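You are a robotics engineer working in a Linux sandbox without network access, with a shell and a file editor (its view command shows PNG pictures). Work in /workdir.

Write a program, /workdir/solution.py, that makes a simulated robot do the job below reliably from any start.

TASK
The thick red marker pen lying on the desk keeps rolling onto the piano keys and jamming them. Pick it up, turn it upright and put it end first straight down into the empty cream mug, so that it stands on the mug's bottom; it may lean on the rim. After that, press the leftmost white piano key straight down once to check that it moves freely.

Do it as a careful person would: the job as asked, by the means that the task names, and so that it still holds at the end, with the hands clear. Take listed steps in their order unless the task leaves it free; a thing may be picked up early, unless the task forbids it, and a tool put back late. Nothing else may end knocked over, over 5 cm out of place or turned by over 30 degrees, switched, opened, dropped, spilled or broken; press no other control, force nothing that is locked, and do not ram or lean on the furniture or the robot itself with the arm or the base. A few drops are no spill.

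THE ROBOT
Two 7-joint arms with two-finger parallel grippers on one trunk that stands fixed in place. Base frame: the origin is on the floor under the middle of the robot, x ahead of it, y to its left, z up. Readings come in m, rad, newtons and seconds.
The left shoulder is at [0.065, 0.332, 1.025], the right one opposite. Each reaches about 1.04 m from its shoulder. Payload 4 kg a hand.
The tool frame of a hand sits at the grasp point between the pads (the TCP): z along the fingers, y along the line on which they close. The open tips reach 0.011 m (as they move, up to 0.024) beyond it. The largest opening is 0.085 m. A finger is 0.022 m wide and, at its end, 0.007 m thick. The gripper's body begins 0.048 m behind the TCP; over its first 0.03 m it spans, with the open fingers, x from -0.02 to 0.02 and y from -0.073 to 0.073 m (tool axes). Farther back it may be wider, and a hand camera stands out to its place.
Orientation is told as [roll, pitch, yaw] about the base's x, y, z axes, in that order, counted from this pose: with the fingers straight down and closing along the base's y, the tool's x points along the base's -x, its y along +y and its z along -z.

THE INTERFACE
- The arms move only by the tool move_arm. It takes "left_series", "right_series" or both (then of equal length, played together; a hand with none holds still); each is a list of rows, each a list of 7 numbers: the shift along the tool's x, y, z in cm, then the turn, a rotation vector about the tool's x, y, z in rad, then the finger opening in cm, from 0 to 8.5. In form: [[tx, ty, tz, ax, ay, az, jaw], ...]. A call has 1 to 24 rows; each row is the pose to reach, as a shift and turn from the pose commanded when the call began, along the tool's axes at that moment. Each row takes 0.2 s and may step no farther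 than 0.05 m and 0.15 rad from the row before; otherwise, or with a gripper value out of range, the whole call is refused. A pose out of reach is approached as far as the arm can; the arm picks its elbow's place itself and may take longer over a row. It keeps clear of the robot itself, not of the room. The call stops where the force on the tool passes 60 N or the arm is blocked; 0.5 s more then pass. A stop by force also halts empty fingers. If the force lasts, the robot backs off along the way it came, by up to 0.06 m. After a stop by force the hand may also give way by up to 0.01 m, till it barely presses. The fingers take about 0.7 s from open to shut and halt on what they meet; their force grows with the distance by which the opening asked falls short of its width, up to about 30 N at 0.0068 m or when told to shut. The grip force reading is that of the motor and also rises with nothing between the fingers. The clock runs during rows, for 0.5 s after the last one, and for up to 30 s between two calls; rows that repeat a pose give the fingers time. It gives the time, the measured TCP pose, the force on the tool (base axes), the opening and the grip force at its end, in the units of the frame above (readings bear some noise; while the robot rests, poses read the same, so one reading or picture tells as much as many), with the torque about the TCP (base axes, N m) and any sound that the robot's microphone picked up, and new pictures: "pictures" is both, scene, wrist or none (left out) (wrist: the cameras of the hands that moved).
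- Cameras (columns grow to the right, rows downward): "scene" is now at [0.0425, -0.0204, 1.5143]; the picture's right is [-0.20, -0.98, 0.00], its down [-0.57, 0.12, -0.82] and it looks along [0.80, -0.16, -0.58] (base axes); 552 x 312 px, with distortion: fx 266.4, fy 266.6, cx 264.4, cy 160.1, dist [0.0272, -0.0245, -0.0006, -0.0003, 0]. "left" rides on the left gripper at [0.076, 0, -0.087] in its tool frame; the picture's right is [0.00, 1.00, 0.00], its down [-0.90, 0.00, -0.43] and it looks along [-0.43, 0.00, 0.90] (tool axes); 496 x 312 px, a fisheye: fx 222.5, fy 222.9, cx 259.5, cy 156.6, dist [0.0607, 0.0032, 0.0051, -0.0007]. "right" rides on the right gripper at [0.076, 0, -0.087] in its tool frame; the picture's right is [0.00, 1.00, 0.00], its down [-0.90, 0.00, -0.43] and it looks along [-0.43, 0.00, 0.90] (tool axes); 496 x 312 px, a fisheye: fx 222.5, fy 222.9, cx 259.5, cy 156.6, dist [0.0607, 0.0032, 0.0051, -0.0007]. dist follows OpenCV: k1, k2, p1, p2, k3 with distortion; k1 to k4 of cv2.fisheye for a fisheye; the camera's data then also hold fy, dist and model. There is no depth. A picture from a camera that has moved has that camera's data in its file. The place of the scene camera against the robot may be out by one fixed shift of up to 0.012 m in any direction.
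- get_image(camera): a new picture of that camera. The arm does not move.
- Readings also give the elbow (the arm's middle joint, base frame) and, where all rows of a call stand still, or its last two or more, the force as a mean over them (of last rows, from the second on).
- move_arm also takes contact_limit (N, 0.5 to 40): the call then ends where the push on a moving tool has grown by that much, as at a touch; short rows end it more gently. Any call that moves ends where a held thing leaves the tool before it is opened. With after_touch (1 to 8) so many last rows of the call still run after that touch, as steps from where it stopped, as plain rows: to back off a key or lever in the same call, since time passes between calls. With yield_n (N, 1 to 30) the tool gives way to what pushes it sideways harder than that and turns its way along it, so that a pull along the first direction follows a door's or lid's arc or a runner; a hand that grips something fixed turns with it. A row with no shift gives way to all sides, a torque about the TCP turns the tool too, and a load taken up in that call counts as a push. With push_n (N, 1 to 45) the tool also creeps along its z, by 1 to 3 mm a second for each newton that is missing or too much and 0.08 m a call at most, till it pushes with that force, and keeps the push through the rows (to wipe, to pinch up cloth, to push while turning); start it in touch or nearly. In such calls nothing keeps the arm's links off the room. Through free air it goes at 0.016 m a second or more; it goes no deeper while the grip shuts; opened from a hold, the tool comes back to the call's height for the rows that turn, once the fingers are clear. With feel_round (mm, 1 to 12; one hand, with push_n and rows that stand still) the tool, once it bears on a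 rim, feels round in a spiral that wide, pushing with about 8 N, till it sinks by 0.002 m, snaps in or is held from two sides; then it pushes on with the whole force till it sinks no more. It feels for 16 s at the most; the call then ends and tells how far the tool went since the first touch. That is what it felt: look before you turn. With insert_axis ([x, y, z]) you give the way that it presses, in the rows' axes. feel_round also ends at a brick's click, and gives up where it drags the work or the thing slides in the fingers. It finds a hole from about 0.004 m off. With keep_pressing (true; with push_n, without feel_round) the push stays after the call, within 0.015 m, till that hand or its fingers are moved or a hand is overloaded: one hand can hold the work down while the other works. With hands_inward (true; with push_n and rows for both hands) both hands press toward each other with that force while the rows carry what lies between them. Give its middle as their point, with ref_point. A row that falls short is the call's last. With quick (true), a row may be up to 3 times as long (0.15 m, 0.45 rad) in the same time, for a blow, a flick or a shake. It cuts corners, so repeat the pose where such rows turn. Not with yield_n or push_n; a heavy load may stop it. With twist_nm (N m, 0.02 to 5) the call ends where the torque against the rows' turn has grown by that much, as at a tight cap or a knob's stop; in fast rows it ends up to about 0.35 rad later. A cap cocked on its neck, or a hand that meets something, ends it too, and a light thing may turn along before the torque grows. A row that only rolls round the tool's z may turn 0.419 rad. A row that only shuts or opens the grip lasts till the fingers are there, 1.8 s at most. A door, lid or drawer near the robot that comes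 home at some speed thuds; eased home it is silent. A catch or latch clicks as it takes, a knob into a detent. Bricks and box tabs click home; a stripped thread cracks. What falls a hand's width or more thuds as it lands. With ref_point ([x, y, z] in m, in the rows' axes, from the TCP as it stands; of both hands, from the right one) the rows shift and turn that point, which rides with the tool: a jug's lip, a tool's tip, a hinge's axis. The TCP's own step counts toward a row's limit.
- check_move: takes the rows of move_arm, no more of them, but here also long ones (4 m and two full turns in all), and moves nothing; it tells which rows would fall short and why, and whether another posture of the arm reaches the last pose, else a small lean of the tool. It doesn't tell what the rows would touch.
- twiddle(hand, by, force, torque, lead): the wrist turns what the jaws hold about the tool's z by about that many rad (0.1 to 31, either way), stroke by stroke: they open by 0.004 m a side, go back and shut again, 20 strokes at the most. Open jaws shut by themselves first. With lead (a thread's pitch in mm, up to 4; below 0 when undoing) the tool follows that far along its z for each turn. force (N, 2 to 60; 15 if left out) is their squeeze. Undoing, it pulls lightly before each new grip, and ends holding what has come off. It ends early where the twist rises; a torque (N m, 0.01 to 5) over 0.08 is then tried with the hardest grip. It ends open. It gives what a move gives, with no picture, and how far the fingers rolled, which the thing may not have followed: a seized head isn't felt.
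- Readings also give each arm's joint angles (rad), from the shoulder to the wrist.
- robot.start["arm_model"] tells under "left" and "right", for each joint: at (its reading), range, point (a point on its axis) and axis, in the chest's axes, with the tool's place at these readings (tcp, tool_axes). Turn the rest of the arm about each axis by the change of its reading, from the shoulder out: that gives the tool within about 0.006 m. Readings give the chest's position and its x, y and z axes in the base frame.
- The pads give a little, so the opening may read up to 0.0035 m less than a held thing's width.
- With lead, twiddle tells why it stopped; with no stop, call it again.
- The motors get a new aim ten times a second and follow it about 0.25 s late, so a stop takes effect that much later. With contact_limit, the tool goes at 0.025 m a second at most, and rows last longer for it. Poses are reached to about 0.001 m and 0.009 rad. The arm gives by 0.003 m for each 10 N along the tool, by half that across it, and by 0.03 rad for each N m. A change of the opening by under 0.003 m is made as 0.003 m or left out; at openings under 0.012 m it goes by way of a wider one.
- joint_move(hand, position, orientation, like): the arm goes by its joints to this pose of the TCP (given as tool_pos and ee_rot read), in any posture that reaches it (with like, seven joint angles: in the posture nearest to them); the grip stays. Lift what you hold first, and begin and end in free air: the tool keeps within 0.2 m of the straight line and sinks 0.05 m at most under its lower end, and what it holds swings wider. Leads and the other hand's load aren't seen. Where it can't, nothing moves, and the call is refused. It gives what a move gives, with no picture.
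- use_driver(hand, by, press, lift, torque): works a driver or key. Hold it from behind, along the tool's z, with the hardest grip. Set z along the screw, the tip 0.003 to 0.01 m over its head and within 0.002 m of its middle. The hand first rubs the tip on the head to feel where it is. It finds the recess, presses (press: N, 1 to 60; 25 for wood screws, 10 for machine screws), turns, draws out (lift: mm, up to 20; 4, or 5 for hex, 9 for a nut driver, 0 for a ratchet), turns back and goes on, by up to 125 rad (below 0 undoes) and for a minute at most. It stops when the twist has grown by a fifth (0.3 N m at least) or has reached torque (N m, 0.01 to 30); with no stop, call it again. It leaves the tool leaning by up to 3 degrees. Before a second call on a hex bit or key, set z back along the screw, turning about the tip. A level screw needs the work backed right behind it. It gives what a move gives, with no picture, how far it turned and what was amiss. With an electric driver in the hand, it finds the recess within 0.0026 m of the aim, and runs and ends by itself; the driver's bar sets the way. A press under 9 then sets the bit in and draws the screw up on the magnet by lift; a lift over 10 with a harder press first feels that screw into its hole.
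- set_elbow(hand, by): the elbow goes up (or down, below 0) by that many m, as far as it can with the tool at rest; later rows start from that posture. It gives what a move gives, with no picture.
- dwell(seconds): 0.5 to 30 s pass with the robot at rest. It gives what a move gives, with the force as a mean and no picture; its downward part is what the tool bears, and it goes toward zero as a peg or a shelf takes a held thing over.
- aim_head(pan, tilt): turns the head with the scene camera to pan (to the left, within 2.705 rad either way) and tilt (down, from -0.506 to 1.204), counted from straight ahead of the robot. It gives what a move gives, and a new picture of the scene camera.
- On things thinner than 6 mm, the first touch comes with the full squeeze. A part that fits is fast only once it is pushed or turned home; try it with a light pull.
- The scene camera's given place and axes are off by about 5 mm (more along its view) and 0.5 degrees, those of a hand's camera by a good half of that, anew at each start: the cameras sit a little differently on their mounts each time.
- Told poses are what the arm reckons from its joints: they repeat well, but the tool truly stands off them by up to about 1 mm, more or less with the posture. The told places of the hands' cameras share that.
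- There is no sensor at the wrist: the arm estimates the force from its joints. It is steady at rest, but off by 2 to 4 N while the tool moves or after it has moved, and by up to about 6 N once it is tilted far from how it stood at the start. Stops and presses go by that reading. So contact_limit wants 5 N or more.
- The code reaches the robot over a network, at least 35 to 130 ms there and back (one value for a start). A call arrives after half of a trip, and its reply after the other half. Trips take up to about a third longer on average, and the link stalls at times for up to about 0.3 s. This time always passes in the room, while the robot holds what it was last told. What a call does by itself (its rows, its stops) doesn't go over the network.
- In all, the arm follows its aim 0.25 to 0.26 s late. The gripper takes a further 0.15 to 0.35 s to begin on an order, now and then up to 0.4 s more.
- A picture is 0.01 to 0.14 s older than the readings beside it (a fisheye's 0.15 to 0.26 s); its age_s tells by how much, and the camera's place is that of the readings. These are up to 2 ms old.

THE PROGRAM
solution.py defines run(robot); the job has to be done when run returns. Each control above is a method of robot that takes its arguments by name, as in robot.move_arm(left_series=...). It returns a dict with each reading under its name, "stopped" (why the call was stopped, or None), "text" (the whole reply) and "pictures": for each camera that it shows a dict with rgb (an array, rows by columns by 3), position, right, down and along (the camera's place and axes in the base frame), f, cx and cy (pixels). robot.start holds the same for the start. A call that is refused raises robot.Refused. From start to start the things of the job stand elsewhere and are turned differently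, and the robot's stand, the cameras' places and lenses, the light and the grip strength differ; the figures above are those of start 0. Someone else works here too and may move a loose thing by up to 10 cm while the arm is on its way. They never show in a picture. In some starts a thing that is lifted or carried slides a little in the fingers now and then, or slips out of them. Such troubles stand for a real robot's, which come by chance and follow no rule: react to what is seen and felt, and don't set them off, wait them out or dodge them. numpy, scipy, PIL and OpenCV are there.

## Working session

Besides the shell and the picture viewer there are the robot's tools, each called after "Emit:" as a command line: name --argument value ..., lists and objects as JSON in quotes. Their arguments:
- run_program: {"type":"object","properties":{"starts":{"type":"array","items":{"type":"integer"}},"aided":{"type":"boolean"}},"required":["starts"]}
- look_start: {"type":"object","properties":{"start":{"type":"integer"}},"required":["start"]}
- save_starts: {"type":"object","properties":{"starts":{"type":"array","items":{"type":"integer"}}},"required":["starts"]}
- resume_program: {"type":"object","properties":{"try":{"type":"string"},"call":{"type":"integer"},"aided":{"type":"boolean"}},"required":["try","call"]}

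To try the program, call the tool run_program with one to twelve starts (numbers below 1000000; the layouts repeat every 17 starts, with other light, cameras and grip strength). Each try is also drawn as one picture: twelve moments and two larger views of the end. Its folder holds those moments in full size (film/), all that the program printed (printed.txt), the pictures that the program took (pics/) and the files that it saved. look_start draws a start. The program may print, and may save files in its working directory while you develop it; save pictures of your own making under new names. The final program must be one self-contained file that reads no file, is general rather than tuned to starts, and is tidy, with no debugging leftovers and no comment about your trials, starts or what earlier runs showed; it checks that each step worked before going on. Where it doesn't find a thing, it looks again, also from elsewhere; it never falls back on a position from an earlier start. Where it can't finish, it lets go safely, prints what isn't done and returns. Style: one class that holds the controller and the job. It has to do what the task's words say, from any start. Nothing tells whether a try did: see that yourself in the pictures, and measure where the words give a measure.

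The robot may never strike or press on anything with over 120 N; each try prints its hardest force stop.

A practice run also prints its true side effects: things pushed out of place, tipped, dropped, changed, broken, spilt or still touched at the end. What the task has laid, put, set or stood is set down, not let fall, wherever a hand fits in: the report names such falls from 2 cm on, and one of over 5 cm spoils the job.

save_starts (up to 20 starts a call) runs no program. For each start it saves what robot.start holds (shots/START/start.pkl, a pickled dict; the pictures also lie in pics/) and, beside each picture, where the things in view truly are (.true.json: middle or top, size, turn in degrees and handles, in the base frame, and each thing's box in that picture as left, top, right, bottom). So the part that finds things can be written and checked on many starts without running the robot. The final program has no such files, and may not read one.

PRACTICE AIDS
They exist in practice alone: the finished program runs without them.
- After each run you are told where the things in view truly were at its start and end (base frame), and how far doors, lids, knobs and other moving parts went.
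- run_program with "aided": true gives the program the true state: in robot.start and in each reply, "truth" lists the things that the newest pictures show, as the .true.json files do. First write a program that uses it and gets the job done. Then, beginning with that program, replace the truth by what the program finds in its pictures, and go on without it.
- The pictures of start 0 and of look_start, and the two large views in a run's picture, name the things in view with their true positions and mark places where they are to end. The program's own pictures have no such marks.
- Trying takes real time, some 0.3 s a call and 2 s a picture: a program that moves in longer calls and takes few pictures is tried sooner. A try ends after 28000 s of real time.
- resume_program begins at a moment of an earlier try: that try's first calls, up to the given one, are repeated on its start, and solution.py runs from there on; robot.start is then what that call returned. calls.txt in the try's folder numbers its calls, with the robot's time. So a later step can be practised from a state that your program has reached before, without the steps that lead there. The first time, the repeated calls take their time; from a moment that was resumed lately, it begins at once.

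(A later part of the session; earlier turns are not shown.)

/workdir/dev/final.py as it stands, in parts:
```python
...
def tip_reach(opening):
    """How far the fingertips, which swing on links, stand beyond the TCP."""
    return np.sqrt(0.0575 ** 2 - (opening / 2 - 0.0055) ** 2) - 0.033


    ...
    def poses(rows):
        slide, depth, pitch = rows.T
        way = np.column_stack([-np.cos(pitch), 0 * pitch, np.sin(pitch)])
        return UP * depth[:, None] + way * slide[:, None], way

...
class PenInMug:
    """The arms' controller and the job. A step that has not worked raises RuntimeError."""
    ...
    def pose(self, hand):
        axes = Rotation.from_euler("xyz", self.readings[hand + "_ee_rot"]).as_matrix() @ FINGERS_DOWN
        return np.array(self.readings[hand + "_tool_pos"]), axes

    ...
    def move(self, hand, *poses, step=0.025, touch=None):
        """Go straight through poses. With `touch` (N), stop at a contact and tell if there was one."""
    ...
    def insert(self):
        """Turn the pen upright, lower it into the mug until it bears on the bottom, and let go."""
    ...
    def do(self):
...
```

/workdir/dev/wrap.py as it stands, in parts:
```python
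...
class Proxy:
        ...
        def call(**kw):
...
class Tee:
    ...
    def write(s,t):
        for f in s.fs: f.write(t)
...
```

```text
truly, parts that move: bottom c piano key turns from 0 (shut) to 4 (open) degrees: -0 at the start, -0 to 3.7 on the way, -0 at the end; bottom d piano key turns from 0 (shut) to 4 (open) degrees: -0 at the start, -0 to -0 on the way, -0 at the end; bottom e piano key turns from 0 (shut) to 4 (open) degrees: -0 at the start, -0 to -0 on the way, -0 at the end; bottom f piano key turns from 0 (shut) to 4 (open) degrees: -0 at the start, -0 to -0 on the way, -0 at the end; modulation wheel turns from 0 (shut) to 40 (open) degrees: 0 at the start, 0 to 0 on the way, 0 at the end; pitch wheel turns from 0 (shut) to 40 (open) degrees: 0 at the start, 0 to 0 on the way, 0 at the end; bottom c sharp piano key turns from 0 (shut) to 4 (open) degrees: -0 at the start, -0 to -0 on the way, -0 at the end; bottom g piano key turns from 0 (shut) to 4 (open) degrees: -0 at the start, -0 to -0 on the way, -0 at the end
Done: the pen is in the mug and the key moves.

start 1021: the program ran to its end; ended at 129 s after 60 calls; force stops 0; side effects: none; picture: runs/016_start1021/film.png
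truly, at the start (base frame, m): marker pen middle [0.648, 0.085, 0.939], turned 142.0 degrees; mug middle [0.858, 0.137, 0.977], turned 8.0 degrees; bottom c piano key middle [0.474, -0.082, 0.869], turned to -0.0 degrees (shut 0.0, open 4.0); bottom d piano key middle [0.474, -0.107, 0.869], turned to -0.0 degrees (shut 0.0, open 4.0); bottom e piano key middle [0.474, -0.133, 0.869], turned to -0.0 degrees (shut 0.0, open 4.0); bottom f piano key middle [0.473, -0.152, 0.869], turned to -0.0 degrees (shut 0.0, open 4.0); bottom d sharp piano key middle [0.51, -0.121, 0.878], turned to -0.0 degrees (shut 0.0, open 4.0); bottom c sharp piano key middle [0.51, -0.093, 0.878], turned to -0.0 degrees (shut 0.0, open 4.0); bottom g piano key middle [0.472, -0.177, 0.869], turned to -0.0 degrees (shut 0.0, open 4.0); bottom f sharp piano key middle [0.51, -0.163, 0.878], turned to -0.0 degrees (shut 0.0, open 4.0); modulation wheel middle [0.498, -0.039, 0.874], turned to 0.0 degrees (shut 0.0, open 40.0); bottom a piano key middle [0.472, -0.202, 0.869], turned to -0.0 degrees (shut 0.0, open 4.0); bottom g sharp piano key middle [0.51, -0.189, 0.878], turned to -0.0 degrees (shut 0.0, open 4.0); pitch wheel middle [0.498, -0.004, 0.874], turned to 0.0 degrees (shut 0.0, open 40.0); bottom b piano key middle [0.473, -0.227, 0.869], turned to -0.0 degrees (shut 0.0, open 4.0); bottom a sharp piano key middle [0.51, -0.216, 0.878], turned to -0.0 degrees (shut 0.0, open 4.0)
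truly, at the end (base frame, m): marker pen middle [0.844, 0.137, 1.004], turned -7.0 degrees; mug middle [0.858, 0.137, 0.977], turned 8.0 degrees; bottom c piano key middle [0.474, -0.082, 0.869], turned to -0.0 degrees (shut 0.0, open 4.0); low c sharp piano key middle [0.51, -0.258, 0.878], turned to -0.0 degrees (shut 0.0, open 4.0); low d sharp piano key middle [0.51, -0.285, 0.878], turned to -0.0 degrees (shut 0.0, open 4.0); bottom a sharp piano key middle [0.51, -0.216, 0.878], turned to -0.0 degrees (shut 0.0, open 4.0); low f sharp piano key middle [0.51, -0.327, 0.878], turned to -0.0 degrees (shut 0.0, open 4.0); low d piano key middle [0.474, -0.271, 0.869], turned to -0.0 degrees (shut 0.0, open 4.0); low c piano key middle [0.474, -0.246, 0.869], turned to -0.0 degrees (shut 0.0, open 4.0); low e piano key middle [0.474, -0.297, 0.869], turned to -0.0 degrees (shut 0.0, open 4.0); bottom b piano key middle [0.473, -0.227, 0.869], turned to -0.0 degrees (shut 0.0, open 4.0); bottom g sharp piano key middle [0.51, -0.189, 0.878], turned to -0.0 degrees (shut 0.0, open 4.0); low f piano key middle [0.473, -0.316, 0.869], turned to -0.0 degrees (shut 0.0, open 4.0); low g sharp piano key middle [0.51, -0.353, 0.878], turned to -0.0 degrees (shut 0.0, open 4.0); bottom a piano key middle [0.472, -0.202, 0.869], turned to -0.0 degrees (shut 0.0, open 4.0); low g piano key middle [0.472, -0.341, 0.869], turned to -0.0 degrees (shut 0.0, open 4.0)
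truly, parts that move: bottom c piano key turns from 0 (shut) to 4 (open) degrees: -0 at the start, -0 to 3.7 on the way, -0 at the end; bottom d piano key turns from 0 (shut) to 4 (open) degrees: -0 at the start, -0 to -0 on the way, -0 at the end; bottom e piano key turns from 0 (shut) to 4 (open) degrees: -0 at the start, -0 to -0 on the way, -0 at the end; bottom f piano key turns from 0 (shut) to 4 (open) degrees: -0 at the start, -0 to -0 on the way, -0 at the end; bottom d sharp piano key turns from 0 (shut) to 4 (open) degrees: -0 at the start, -0 to -0 on the way, -0 at the end; bottom c sharp piano key turns from 0 (shut) to 4 (open) degrees: -0 at the start, -0 to -0 on the way, -0 at the end; bottom g piano key turns from 0 (shut) to 4 (open) degrees: -0 at the start, -0 to -0 on the way, -0 at the end; bottom f sharp piano key turns from 0 (shut) to 4 (open) degrees: -0 at the start, -0 to -0 on the way, -0 at the end
Done: the pen is in the mug and the key moves.
```

```bash
cd /workdir/runs; for s in 1026 1019 1027 1016; do echo == $s; awk '{printf "%s:%s:%s ", $1,$2,substr($4,1,5)}' 016_start$s/calls.txt; echo; ls 016_start$s/pics | grep png | tr '\n' ' '; echo; done
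```

```text
== 1026
1:8.1:joint 2:13.0:joint 3:14.2:aim_h 4:14.3:get_i 5:14.4:get_i 6:14.4:get_i 7:31.3:joint 8:33.1:move_ 9:33.2:get_i 10:34.3:move_ 11:34.4:get_i 12:35.4:move_ 13:40.8:move_ 14:42.9:move_ 15:43.9:move_ 16:43.9:get_i 17:44.9:move_ 18:46.8:move_ 19:48.4:move_ 20:48.4:get_i 21:48.5:get_i 22:53.0:move_ 23:54.4:move_ 24:55.9:move_ 25:59.6:joint 26:59.7:get_i 27:61.6:joint 28:61.7:get_i 29:66.3:joint 30:67.3:aim_h 31:67.6:get_i 32:67.7:get_i 33:67.7:get_i 34:75.9:joint 35:77.2:move_ 36:77.3:get_i 37:78.4:move_ 38:78.5:get_i 39:79.5:move_ 40:84.9:move_ 41:86.8:move_ 42:87.8:move_ 43:87.8:get_i 44:88.9:move_ 45:90.9:move_ 46:92.4:move_ 47:92.5:get_i 48:92.6:get_i 49:96.1:move_ 50:97.7:move_ 51:99.4:move_ 52:104.7:joint 53:104.7:get_i 54:106.0:joint 55:106.1:get_i 56:109.4:joint 57:111.6:joint 58:112.8:aim_h 59:112.8:get_i 60:112.9:get_i 61:113.0:get_i 62:118.7:joint 63:120.6:move_ 64:120.6:get_i 65:121.8:move_ 66:121.9:get_i 67:122.9:move_ 68:128.2:move_ 69:129.8:move_ 70:130.8:move_ 71:130.8:get_i 72:131.8:move_ 73:133.8:move_ 74:135.5:move_ 75:135.6:get_i 76:135.6:get_i 77:137.3:move_ 78:139.5:joint 79:141.8:move_ 80:143.4:move_ 81:148.0:joint 82:148.1:get_i 83:149.3:joint 84:149.3:get_i 85:152.7:joint 86:154.8:joint 87:155.8:aim_h 88:155.9:get_i 89:156.0:get_i 90:156.1:get_i 91:162.4:joint 92:163.8:move_ 93:163.8:get_i 94:164.9:move_ 95:165.0:get_i 96:165.9:move_ 97:171.3:move_ 98:173.0:move_ 99:173.9:move_ 100:174.0:get_i 101:175.0:move_ 102:176.9:move_ 103:179.0:move_ 104:179.0:get_i 105:179.1:get_i 106:185.0:move_ 107:190.3:move_ 108:191.7:move_ 109:194.7:joint 110:194.7:get_i 111:194.8:get_i 112:200.9:move_ 113:201.7:move_ 114:201.8:get_i 115:201.8:get_i 116:206.6:move_ 117:207.4:move_ 118:208.8:move_ 119:210.7:move_ 120:213.7:joint 121:215.1:move_ 122:217.0:move_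 123:219.8:joint 124:219.9:get_i 125:221.2:joint 126:221.3:get_i 127:225.1:joint 128:226.3:aim_h 129:226.4:get_i 130:226.4:get_i 131:226.5:get_i 132:232.4:move_ 133:237.2:joint 134:237.3:get_i 135:238.3:move_ 136:238.3:get_i 137:240.9:move_ 138:240.9:get_i 139:242.9:move_ 140:243.0:get_i 141:243.8:move_ 142:248.3:move_ 143:249.7:move_ 144:252.0:move_ 145:257.0:joint 146:257.9:move_ 
000_left.png 000_right.png 000_scene.png 004_scene.png 005_left.png 006_scene.png 007_right.png 011_left.png 013_left.png 019_left.png 024_scene.png 025_right.png 032_left.png 034_left.png 037_scene.png 038_left.png 039_scene.png 040_right.png 044_left.png 046_left.png 052_left.png 057_scene.png 058_right.png 065_left.png 067_left.png 071_scene.png 072_left.png 073_scene.png 074_right.png 078_left.png 080_left.png 086_left.png 091_scene.png 092_right.png 099_left.png 101_left.png 105_scene.png 106_left.png 107_scene.png 108_right.png 111_left.png 114_left.png 120_left.png 124_scene.png 125_right.png 131_right.png 132_scene.png 135_right.png 136_scene.png 146_left.png 148_left.png 151_scene.png 152_left.png 153_scene.png 154_right.png 157_right.png 159_right.png 162_right.png 164_right.png 
== 1019
1:8.5:joint 2:13.4:joint 3:14.6:aim_h 4:14.7:get_i 5:14.8:get_i 6:15.0:get_i 7:34.0:joint 8:35.5:move_ 9:35.6:get_i 10:36.7:move_ 11:36.8:get_i 12:37.8:move_ 13:43.2:move_ 14:45.8:move_ 15:46.8:move_ 16:46.9:get_i 17:47.9:move_ 18:49.9:move_ 19:51.5:move_ 20:51.6:get_i 21:51.8:get_i 22:55.3:move_ 23:57.5:move_ 24:59.3:move_ 25:67.1:joint 26:67.2:get_i 27:69.2:joint 28:69.4:get_i 29:73.7:joint 30:74.8:aim_h 31:75.0:get_i 32:75.1:get_i 33:75.2:get_i 34:84.8:joint 35:87.5:move_ 36:87.7:get_i 37:88.9:move_ 38:89.0:get_i 39:89.9:move_ 40:95.4:move_ 41:97.8:move_ 42:98.8:move_ 43:98.9:get_i 44:99.9:move_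 45:101.9:move_ 46:103.5:move_ 47:103.7:get_i 48:103.8:get_i 49:107.4:move_ 50:108.8:move_ 51:110.4:move_ 52:116.8:joint 53:116.9:get_i 54:118.2:joint 55:118.3:get_i 56:121.7:joint 57:123.9:joint 58:125.2:aim_h 59:125.3:get_i 60:125.4:get_i 61:125.6:get_i 62:133.1:joint 63:135.0:move_ 64:135.2:get_i 65:136.3:move_ 66:136.4:get_i 67:137.4:move_ 68:142.8:move_ 69:144.8:move_ 70:146.0:move_ 71:146.1:get_i 72:147.0:move_ 73:149.0:move_ 74:150.5:move_ 75:150.6:get_i 76:150.7:get_i 77:156.9:move_ 78:162.1:move_ 79:165.5:joint 80:165.7:get_i 81:165.8:get_i 82:169.8:move_ 83:170.8:joint 84:171.1:get_i 85:171.2:get_i 86:177.2:move_ 87:177.3:get_i 88:177.5:get_i 89:182.8:move_ 90:183.6:move_ 91:185.1:move_ 92:187.2:move_ 93:190.6:joint 94:192.1:move_ 95:193.5:move_ 96:196.0:joint 97:196.1:get_i 98:197.4:joint 99:197.5:get_i 100:201.8:joint 101:203.1:aim_h 102:203.2:get_i 103:203.3:get_i 104:203.5:get_i 105:210.1:move_ 106:215.0:joint 107:215.1:get_i 108:216.4:move_ 109:216.5:get_i 110:218.8:move_ 111:218.9:get_i 112:220.9:move_ 113:221.0:get_i 114:222.0:move_ 115:226.9:move_ 116:228.5:move_ 117:230.9:move_ 118:235.9:joint 119:236.9:move_ 
000_left.png 000_right.png 000_scene.png 004_scene.png 005_left.png 006_scene.png 007_right.png 011_left.png 013_left.png 019_left.png 024_scene.png 025_right.png 032_left.png 034_left.png 037_scene.png 038_left.png 039_scene.png 040_right.png 044_left.png 046_left.png 053_left.png 058_scene.png 059_right.png 066_left.png 068_left.png 072_scene.png 073_left.png 074_scene.png 075_right.png 079_left.png 081_left.png 087_left.png 092_scene.png 093_right.png 098_right.png 099_scene.png 102_right.png 103_scene.png 105_right.png 106_scene.png 116_left.png 119_left.png 121_scene.png 122_left.png 123_scene.png 124_right.png 128_right.png 130_right.png 132_right.png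 134_right.png 
== 1027
1:8.4:joint 2:13.3:joint 3:14.5:aim_h 4:14.6:get_i 5:14.7:get_i 6:14.8:get_i 7:32.2:joint 8:33.6:move_ 9:33.7:get_i 10:34.8:move_ 11:34.9:get_i 12:35.9:move_ 13:41.3:move_ 14:43.5:move_ 15:44.4:move_ 16:44.5:get_i 17:45.5:move_ 18:47.5:move_ 19:49.3:move_ 20:49.4:get_i 21:49.5:get_i 22:53.0:move_ 23:55.2:move_ 24:56.7:move_ 25:63.5:joint 26:63.5:get_i 27:64.9:joint 28:64.9:get_i 29:69.3:joint 30:70.4:aim_h 31:70.5:get_i 32:70.6:get_i 33:70.7:get_i 34:79.3:joint 35:81.1:move_ 36:81.2:get_i 37:82.4:move_ 38:82.5:get_i 39:83.5:move_ 40:88.9:move_ 41:91.1:move_ 42:92.2:move_ 43:92.3:get_i 44:93.2:move_ 45:95.2:move_ 46:96.8:move_ 47:96.9:get_i 48:97.0:get_i 49:102.9:move_ 50:106.9:move_ 51:110.4:joint 52:110.4:get_i 53:110.5:get_i 54:115.7:move_ 55:116.7:joint 56:116.7:get_i 57:116.8:get_i 58:122.8:move_ 59:122.9:get_i 60:123.0:get_i 61:127.6:move_ 62:128.5:move_ 63:129.9:move_ 64:132.1:move_ 65:135.7:joint 66:137.0:move_ 67:138.6:move_ 68:141.1:joint 69:141.2:get_i 70:142.6:joint 71:142.7:get_i 72:146.6:joint 73:147.7:aim_h 74:147.8:get_i 75:147.8:get_i 76:147.9:get_i 77:154.2:move_ 78:159.1:joint 79:159.1:get_i 80:160.2:move_ 81:160.2:get_i 82:162.4:move_ 83:162.5:get_i 84:164.6:move_ 85:164.7:get_i 86:165.5:move_ 87:171.0:move_ 88:172.4:move_ 89:174.8:move_ 90:179.7:joint 91:180.7:move_ 
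000_left.png 000_right.png 000_scene.png 004_scene.png 005_left.png 006_scene.png 007_right.png 011_left.png 013_left.png 019_left.png 024_scene.png 025_right.png 032_left.png 034_left.png 037_scene.png 038_left.png 039_scene.png 040_right.png 044_left.png 046_left.png 052_left.png 057_scene.png 058_right.png 064_right.png 065_scene.png 069_right.png 070_scene.png 072_right.png 073_scene.png 084_left.png 086_left.png 089_scene.png 090_left.png 091_scene.png 092_right.png 096_right.png 098_right.png 100_right.png 102_right.png 
== 1016
1:8.1:joint 2:12.9:joint 3:14.2:aim_h 4:14.2:get_i 5:14.3:get_i 6:14.4:get_i 7:24.2:move_ 8:25.3:aim_h 9:25.4:get_i 10:25.5:get_i 11:25.6:get_i 12:41.5:joint 13:43.4:move_ 14:43.4:get_i 15:44.6:move_ 16:44.7:get_i 17:45.9:move_ 18:51.3:move_ 19:53.1:move_ 20:54.1:move_ 21:54.2:get_i 22:55.2:move_ 23:57.2:move_ 24:58.6:move_ 25:58.6:get_i 26:58.7:get_i 27:65.0:move_ 28:69.8:move_ 29:73.3:joint 30:73.3:get_i 31:73.4:get_i 32:80.0:move_ 33:80.7:move_ 34:81.8:joint 35:81.9:get_i 36:82.0:get_i 37:88.0:move_ 38:88.1:get_i 39:88.2:get_i 40:94.3:move_ 41:95.0:move_ 42:96.6:move_ 43:98.6:move_ 44:102.1:joint 45:103.6:move_ 46:106.5:joint 47:106.6:get_i 48:107.8:joint 49:107.8:get_i 50:112.0:joint 51:113.0:aim_h 52:113.1:get_i 53:113.2:get_i 54:113.3:get_i 55:119.5:move_ 56:124.2:joint 57:124.3:get_i 58:125.3:move_ 59:125.4:get_i 60:127.8:move_ 61:127.8:get_i 62:129.7:move_ 63:129.8:get_i 64:130.7:move_ 65:135.8:move_ 66:137.2:move_ 67:139.5:move_ 68:144.4:joint 69:145.4:move_ 
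000_left.png 000_right.png 000_scene.png 004_scene.png 005_left.png 006_scene.png 007_right.png 010_scene.png 011_left.png 012_scene.png 013_right.png 017_left.png 019_left.png 025_left.png 030_scene.png 031_right.png 037_right.png 038_scene.png 043_right.png 044_scene.png 047_right.png 048_scene.png 058_left.png 061_left.png 063_scene.png 064_left.png 065_scene.png 066_right.png 070_right.png 072_right.png 075_right.png 077_right.png 
```

View /workdir/runs/016_start1026/film.png

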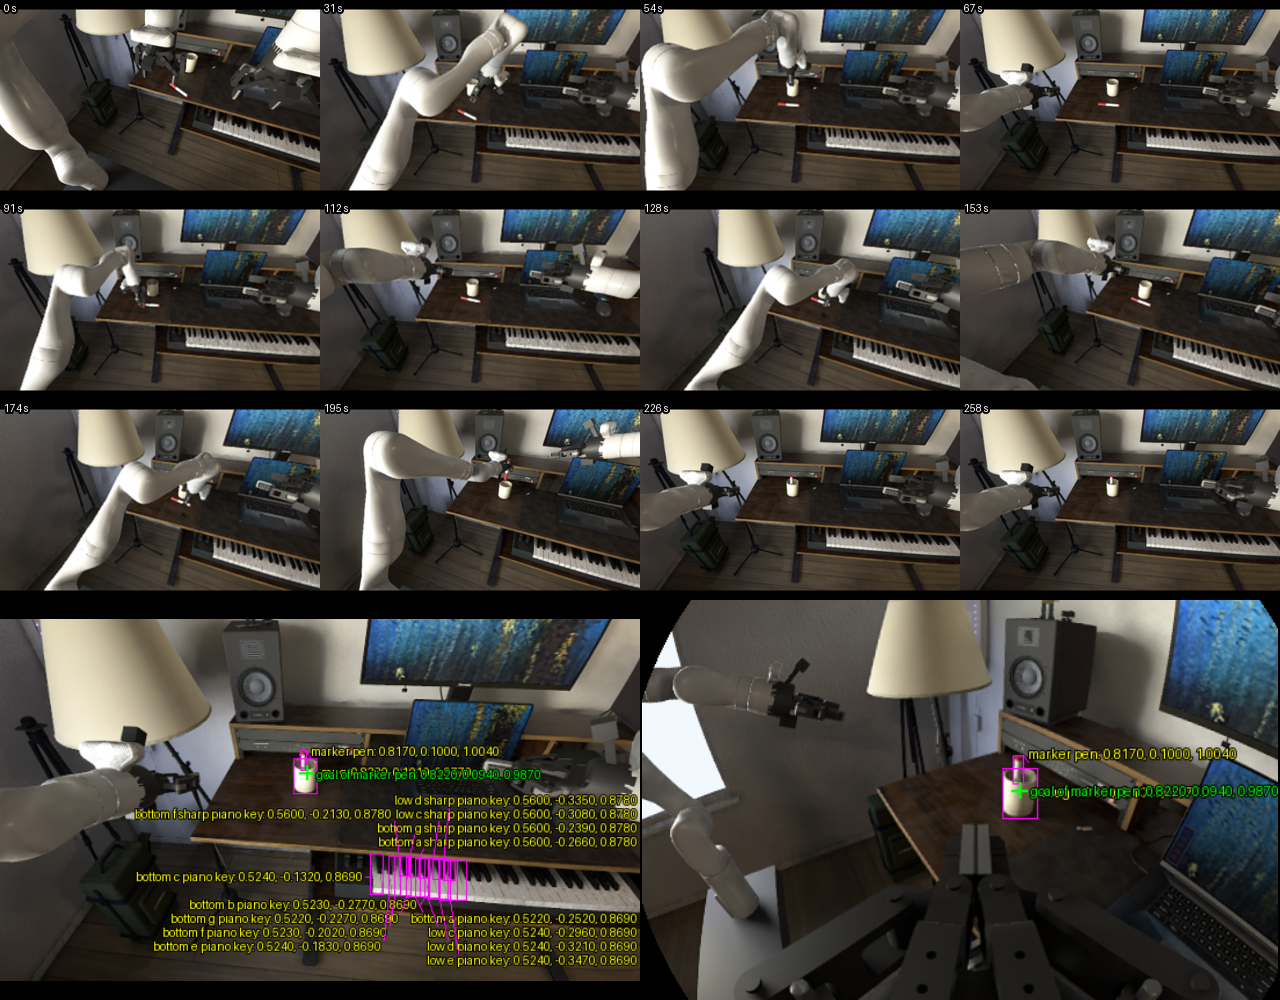

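```bash
cd /workdir; cat > solution.py <<'E'
import sys; sys.path.insert(0,'/workdir/dev')
import numpy as np, final as F
np.set_printoptions(precision=4,suppress=True)
def run(robot):
    job=F.PenInMug.__new__(F.PenInMug)
    job.robot=robot; job.readings=dict(robot.start); job.jaws={"left":0,"right":F.JAW_OPEN}
    def show(tag):
        r=robot.get_image(camera="scene"); p,a=job.pose("left")
        pen=[t for t in r["truth"] if "pen" in t["name"]] if isinstance(r["truth"],list) else r["truth"]
        print(tag,round(r["time"],1),p,r["left_grip_width"],r["left_grasp_force"],'pen in tool',(np.array(pen[0]["centre"])-p)@a if pen else None,pen[0]["centre"] if pen else None)
    p,a=job.pose("left"); print(a[:,2],a[:,1],'tip reach',F.tip_reach(0.0174))
    show("closed")
    try:
        for i in range(1,6):
            job.move("left",(p+F.UP*0.008*i,a),step=0.01); show(i)
    except RuntimeError as e:
        print(e, job.readings["text"][:300]); show("after")
E
```

```text
(no output)
```

Emit:
resume_program --try "016_start1026" --call 21 --aided true

```text
start 1026: the program crashed; ended at 49 s after 1 calls; force stops 0; side effects: marker is still touched; picture: runs/017_start1026/film.png
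truly, at the start (base frame, m): marker pen middle [0.603, 0.102, 0.939], turned 62.0 degrees; mug middle [0.838, 0.101, 0.977], turned 25.0 degrees; bottom c piano key middle [0.524, -0.132, 0.869], turned to -0.0 degrees (shut 0.0, open 4.0); bottom d piano key middle [0.524, -0.157, 0.869], turned to -0.0 degrees (shut 0.0, open 4.0); bottom e piano key middle [0.524, -0.183, 0.869], turned to -0.0 degrees (shut 0.0, open 4.0); bottom f piano key middle [0.523, -0.202, 0.869], turned to -0.0 degrees (shut 0.0, open 4.0); modulation wheel middle [0.548, -0.089, 0.874], turned to 0.0 degrees (shut 0.0, open 40.0); bottom c sharp piano key middle [0.56, -0.143, 0.878], turned to -0.0 degrees (shut 0.0, open 4.0); bottom d sharp piano key middle [0.56, -0.171, 0.878], turned to -0.0 degrees (shut 0.0, open 4.0); bottom g piano key middle [0.522, -0.227, 0.869], turned to -0.0 degrees (shut 0.0, open 4.0); pitch wheel middle [0.548, -0.054, 0.874], turned to 0.0 degrees (shut 0.0, open 40.0); bottom f sharp piano key middle [0.56, -0.213, 0.878], turned to -0.0 degrees (shut 0.0, open 4.0); bottom a piano key middle [0.522, -0.252, 0.869], turned to -0.0 degrees (shut 0.0, open 4.0); bottom g sharp piano key middle [0.56, -0.239, 0.878], turned to -0.0 degrees (shut 0.0, open 4.0); bottom b piano key middle [0.523, -0.277, 0.869], turned to -0.0 degrees (shut 0.0, open 4.0); bottom a sharp piano key middle [0.56, -0.266, 0.878], turned to -0.0 degrees (shut 0.0, open 4.0)
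truly, at the end (base frame, m): marker pen middle [0.603, 0.101, 0.939], turned 61.0 degrees; mug middle [0.838, 0.101, 0.977], turned 25.0 degrees; bottom c piano key middle [0.524, -0.132, 0.869], turned to -0.0 degrees (shut 0.0, open 4.0); pitch wheel middle [0.548, -0.054, 0.874], turned to 0.0 degrees (shut 0.0, open 40.0); modulation wheel middle [0.548, -0.089, 0.874], turned to 0.0 degrees (shut 0.0, open 40.0); bottom c sharp piano key middle [0.56, -0.143, 0.878], turned to -0.0 degrees (shut 0.0, open 4.0); bottom d piano key middle [0.524, -0.157, 0.869], turned to -0.0 degrees (shut 0.0, open 4.0); bottom d sharp piano key middle [0.56, -0.171, 0.878], turned to -0.0 degrees (shut 0.0, open 4.0); bottom e piano key middle [0.524, -0.183, 0.869], turned to -0.0 degrees (shut 0.0, open 4.0); bottom f piano key middle [0.523, -0.202, 0.869], turned to -0.0 degrees (shut 0.0, open 4.0); bottom f sharp piano key middle [0.56, -0.213, 0.878], turned to -0.0 degrees (shut 0.0, open 4.0); bottom g piano key middle [0.522, -0.227, 0.869], turned to -0.0 degrees (shut 0.0, open 4.0); bottom g sharp piano key middle [0.56, -0.239, 0.878], turned to -0.0 degrees (shut 0.0, open 4.0); bottom a piano key middle [0.522, -0.252, 0.869], turned to -0.0 degrees (shut 0.0, open 4.0); jack adapter middle [0.893, -0.065, 0.939], turned -42.0 degrees; bottom a sharp piano key middle [0.56, -0.266, 0.878], turned to -0.0 degrees (shut 0.0, open 4.0)
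truly, parts that move: bottom c piano key turns from 0 (shut) to 4 (open) degrees: -0 at the start, -0 to -0 on the way, -0 at the end; bottom d piano key turns from 0 (shut) to 4 (open) degrees: -0 at the start, -0 to -0 on the way, -0 at the end; bottom e piano key turns from 0 (shut) to 4 (open) degrees: -0 at the start, -0 to -0 on the way, -0 at the end; bottom f piano key turns from 0 (shut) to 4 (open) degrees: -0 at the start, -0 to -0 on the way, -0 at the end; modulation wheel turns from 0 (shut) to 40 (open) degrees: 0 at the start, 0 to 0 on the way, 0 at the end; bottom c sharp piano key turns from 0 (shut) to 4 (open) degrees: -0 at the start, -0 to -0 on the way, -0 at the end; bottom d sharp piano key turns from 0 (shut) to 4 (open) degrees: -0 at the start, -0 to -0 on the way, -0 at the end; bottom g piano key turns from 0 (shut) to 4 (open) degrees: -0 at the start, -0 to -0 on the way, -0 at the end
[ 0.1633  0.2983 -0.9404] [-0.8733  0.4871  0.0028] tip reach 0.024410887469190026
Traceback (most recent call last):
  File "solution.py", line 12, in run
    show("closed")
    ~~~~^^^^^^^^^^
  File "solution.py", line 10, in show
    print(tag,round(r["time"],1),p,r["left_grip_width"],r["left_grasp_force"],'pen in tool',(np.array(pen[0]["centre"])-p)@a if pen else None,pen[0]["centre"] if pen else None)
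                    ~^^^^^^^^
KeyError: 'time'
```

```bash
cd /workdir; python - <<'E'
s=open('solution.py').read()
s=s.replace('r=robot.get_image(camera="scene"); p,a','job.call("get_image",camera="right"); r=job.readings; p,a')
open('solution.py','w').write(s)
E
cat dev/wrap.py
```

```text
import sys,pickle,contextlib,inspect,traceback,numpy as np
import final
class Proxy:
    def __init__(s,robot,f):
        s.r=robot; s.start=robot.start; s.Refused=robot.Refused; s.log=[dict(robot.start,tag='start')]; s.f=f; s.state=dict(robot.start); s.T={}
    def __getattr__(s,name):
        def call(**kw):
            fr=[x.function for x in inspect.stack(0)[1:8] if x.filename.endswith('final.py') and x.function not in('call','move','swing','look','<listcomp>','set_jaw')]
            tag=fr[0] if fr else ''
            r=getattr(s.r,name)(**kw); s.state.update({k:v for k,v in r.items() if k not in('pictures','text','truth')})
            s.log.append(dict(r,tag=tag,name=name,state=dict(s.state)))
            for t in r.get('truth') or []: s.T[t['name']]=t
            h=kw.get('hand') or ('right' if 'right_series' in kw else 'left'); i=len(s.log)-1
            if name=='get_image':
                p=s.T.get('marker pen'); print(i,tag,'pic',kw['camera'],(p['centre'],p['yaw'],p['tilt'],s.T['mug']['centre']) if p and 'mug' in s.T else '',file=s.f)
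            else:
                ex=[l[:110] for l in r['text'].split('\n') if not l.startswith(('left_','right_','time','chest','head','stopped')) and 'joints allow' not in l]
                print(i,tag,name,h,len(kw.get(h+'_series',[])),f"t={r['time']} p={r[h+'_tool_pos']} F={r[h+'_wrist_force']} w={r[h+'_grip_width']} q={np.round(r[h+'_joint angles'],2).tolist()}",(r['stopped'] or '')[:80],ex or '',file=s.f)
            return r
        return call
def spy(owner,name,f,show):
    g=getattr(owner,name)
    def h(*a,**k):
        r=g(*a,**k); print('      ',name,show(a,r),file=f); return r
    setattr(owner,name,h)
def rnd(r): return [np.round(x,4).tolist() if isinstance(x,(np.ndarray,float,np.floating)) else x for x in (r if isinstance(r,tuple) else [r])]
class Tee:
    def __init__(s,*fs): s.fs=fs
    def write(s,t):
        for f in s.fs: f.write(t)
    def flush(s): pass
def run(robot):
    with open('out.txt','w') as f, contextlib.redirect_stdout(Tee(f,sys.stdout)):
        p=Proxy(robot,f)
        for n in('fit_mug','fit_lying_pen','fit_band','fit_keys','seam_offset','standing_match'):
            if hasattr(final,n): spy(final,n,f,lambda a,r:rnd(r))
        def held(a,r):
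            t=p.T.get('marker pen'); m=r[1]-r[2]*final.PEN_END
            return 'match %.2f pitch %.1f end %d'%(r[0],np.degrees(np.arcsin(r[2][2])),a[3]),rnd(r[1]),'middle err mm (tool)',np.round(1e3*(m-a[2].T@(t['centre']-a[1])),1).tolist() if t else ''
        spy(final,'fit_held_pen',f,held)
        spy(final.PenInMug,'plan_grasp',f,lambda a,r:rnd(r))
        spy(final.PenInMug,'pick',f,lambda a,r:rnd((a[0].desk,a[0].pen_tip,a[0].pen_way)))
        spy(final.PenInMug,'find_mug',f,lambda a,r:rnd((r,a[0].mug,a[0].handle)))
        try: final.run(p)
        except Exception: traceback.print_exc(file=f); raise
        finally: pickle.dump(p.log,open('log.pkl','wb'))
```

Emit:
resume_program --try "016_start1026" --call 19 --aided true

```text
start 1026: the program ran to its end; ended at 53 s after 11 calls; force stops 0; side effects: marker is still touched; picture: runs/018_start1026/film.png
truly, at the start (base frame, m): marker pen middle [0.603, 0.102, 0.939], turned 62.0 degrees; mug middle [0.838, 0.101, 0.977], turned 25.0 degrees; bottom c piano key middle [0.524, -0.132, 0.869], turned to -0.0 degrees (shut 0.0, open 4.0); bottom d piano key middle [0.524, -0.157, 0.869], turned to -0.0 degrees (shut 0.0, open 4.0); bottom e piano key middle [0.524, -0.183, 0.869], turned to -0.0 degrees (shut 0.0, open 4.0); bottom f piano key middle [0.523, -0.202, 0.869], turned to -0.0 degrees (shut 0.0, open 4.0); modulation wheel middle [0.548, -0.089, 0.874], turned to 0.0 degrees (shut 0.0, open 40.0); bottom c sharp piano key middle [0.56, -0.143, 0.878], turned to -0.0 degrees (shut 0.0, open 4.0); bottom d sharp piano key middle [0.56, -0.171, 0.878], turned to -0.0 degrees (shut 0.0, open 4.0); bottom g piano key middle [0.522, -0.227, 0.869], turned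 to -0.0 degrees (shut 0.0, open 4.0); pitch wheel middle [0.548, -0.054, 0.874], turned to 0.0 degrees (shut 0.0, open 40.0); bottom f sharp piano key middle [0.56, -0.213, 0.878], turned to -0.0 degrees (shut 0.0, open 4.0); bottom a piano key middle [0.522, -0.252, 0.869], turned to -0.0 degrees (shut 0.0, open 4.0); bottom g sharp piano key middle [0.56, -0.239, 0.878], turned to -0.0 degrees (shut 0.0, open 4.0); bottom b piano key middle [0.523, -0.277, 0.869], turned to -0.0 degrees (shut 0.0, open 4.0); bottom a sharp piano key middle [0.56, -0.266, 0.878], turned to -0.0 degrees (shut 0.0, open 4.0)
truly, at the end (base frame, m): marker pen middle [0.603, 0.102, 0.979], turned 61.0 degrees; mug middle [0.838, 0.101, 0.977], turned 25.0 degrees; bottom c piano key middle [0.524, -0.132, 0.869], turned to -0.0 degrees (shut 0.0, open 4.0); pitch wheel middle [0.548, -0.054, 0.874], turned to 0.0 degrees (shut 0.0, open 40.0); modulation wheel middle [0.548, -0.089, 0.874], turned to 0.0 degrees (shut 0.0, open 40.0); bottom c sharp piano key middle [0.56, -0.143, 0.878], turned to -0.0 degrees (shut 0.0, open 4.0); bottom d piano key middle [0.524, -0.157, 0.869], turned to -0.0 degrees (shut 0.0, open 4.0); bottom d sharp piano key middle [0.56, -0.171, 0.878], turned to -0.0 degrees (shut 0.0, open 4.0); bottom e piano key middle [0.524, -0.183, 0.869], turned to -0.0 degrees (shut 0.0, open 4.0); bottom f piano key middle [0.523, -0.202, 0.869], turned to -0.0 degrees (shut 0.0, open 4.0); bottom f sharp piano key middle [0.56, -0.213, 0.878], turned to -0.0 degrees (shut 0.0, open 4.0); bottom g piano key middle [0.522, -0.227, 0.869], turned to -0.0 degrees (shut 0.0, open 4.0); bottom g sharp piano key middle [0.56, -0.239, 0.878], turned to -0.0 degrees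 (shut 0.0, open 4.0); jack adapter middle [0.893, -0.065, 0.939], turned -42.0 degrees; bottom a piano key middle [0.522, -0.252, 0.869], turned to -0.0 degrees (shut 0.0, open 4.0); bottom a sharp piano key middle [0.56, -0.266, 0.878], turned to -0.0 degrees (shut 0.0, open 4.0)
truly, parts that move: bottom c piano key turns from 0 (shut) to 4 (open) degrees: -0 at the start, -0 to -0 on the way, -0 at the end; bottom d piano key turns from 0 (shut) to 4 (open) degrees: -0 at the start, -0 to -0 on the way, -0 at the end; bottom e piano key turns from 0 (shut) to 4 (open) degrees: -0 at the start, -0 to -0 on the way, -0 at the end; bottom f piano key turns from 0 (shut) to 4 (open) degrees: -0 at the start, -0 to -0 on the way, -0 at the end; modulation wheel turns from 0 (shut) to 40 (open) degrees: 0 at the start, 0 to 0 on the way, 0 at the end; bottom c sharp piano key turns from 0 (shut) to 4 (open) degrees: -0 at the start, -0 to -0 on the way, -0 at the end; bottom d sharp piano key turns from 0 (shut) to 4 (open) degrees: -0 at the start, -0 to -0 on the way, -0 at the end; bottom g piano key turns from 0 (shut) to 4 (open) degrees: -0 at the start, -0 to -0 on the way, -0 at the end
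[ 0.1625  0.2988 -0.9404] [-0.8735  0.4868  0.0038] tip reach 0.024410887469190026
closed 48.4 [0.5824 0.0655 0.9572] 0.0168 36.2 pen in tool [-0.0324 -0.0008  0.0311] [0.603, 0.101, 0.939]
1 49.2 [0.5821 0.0659 0.9653] 0.0168 36.3 pen in tool [-0.033  -0.0008  0.0314] [0.603, 0.102, 0.947]
2 50.0 [0.5824 0.0645 0.9733] 0.0168 35.2 pen in tool [-0.0332 -0.0002  0.0315] [0.603, 0.101, 0.955]
3 50.8 [0.5825 0.0664 0.9812] 0.0168 35.8 pen in tool [-0.0324 -0.0006  0.0311] [0.603, 0.102, 0.963]
4 51.7 [0.5824 0.0648 0.9893] 0.0168 36.4 pen in tool [-0.0329 -0.0004  0.0314] [0.603, 0.101, 0.971]
5 52.5 [0.5821 0.0664 0.9972] 0.0168 35.3 pen in tool [-0.0326 -0.001   0.0311] [0.603, 0.102, 0.979]
```

```bash
cd /workdir; cat > solution.py <<'E'
import sys; sys.path.insert(0,'/workdir/dev')
import numpy as np, final as F
np.set_printoptions(precision=4,suppress=True)
class Stop(Exception): pass
class Job(F.PenInMug):
    def show(job,tag):
        job.call("get_image",camera="right"); r=job.readings; p,a=job.pose("left")
        pen=[t for t in r["truth"] if "pen" in t["name"]]
        print(tag,round(r["time"],1),p,a[:,2].round(2),r["left_grip_width"],r["left_grasp_force"],r["left_wrist_force"],'in tool',(np.array(pen[0]["centre"])-p)@a if pen else None,(pen[0]["centre"],pen[0].get("tilt")) if pen else None)
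    def move(job,hand,*poses,step=0.025,touch=None):
        if step!=0.02: return super().move(hand,*poses,step=step,touch=touch)
        job.show('start')
        for i in range(0,len(poses),3):
            try: super().move(hand,*poses[i:i+3],step=step)
            except RuntimeError as e:
                print(e,'|',job.readings["stopped"],'|',job.readings.get("heard")); job.show('lost'); raise Stop
            job.show(i)
        raise Stop
def run(robot):
    try: Job(robot).do()
    except Stop: pass
E
```

```text
(no output)
```

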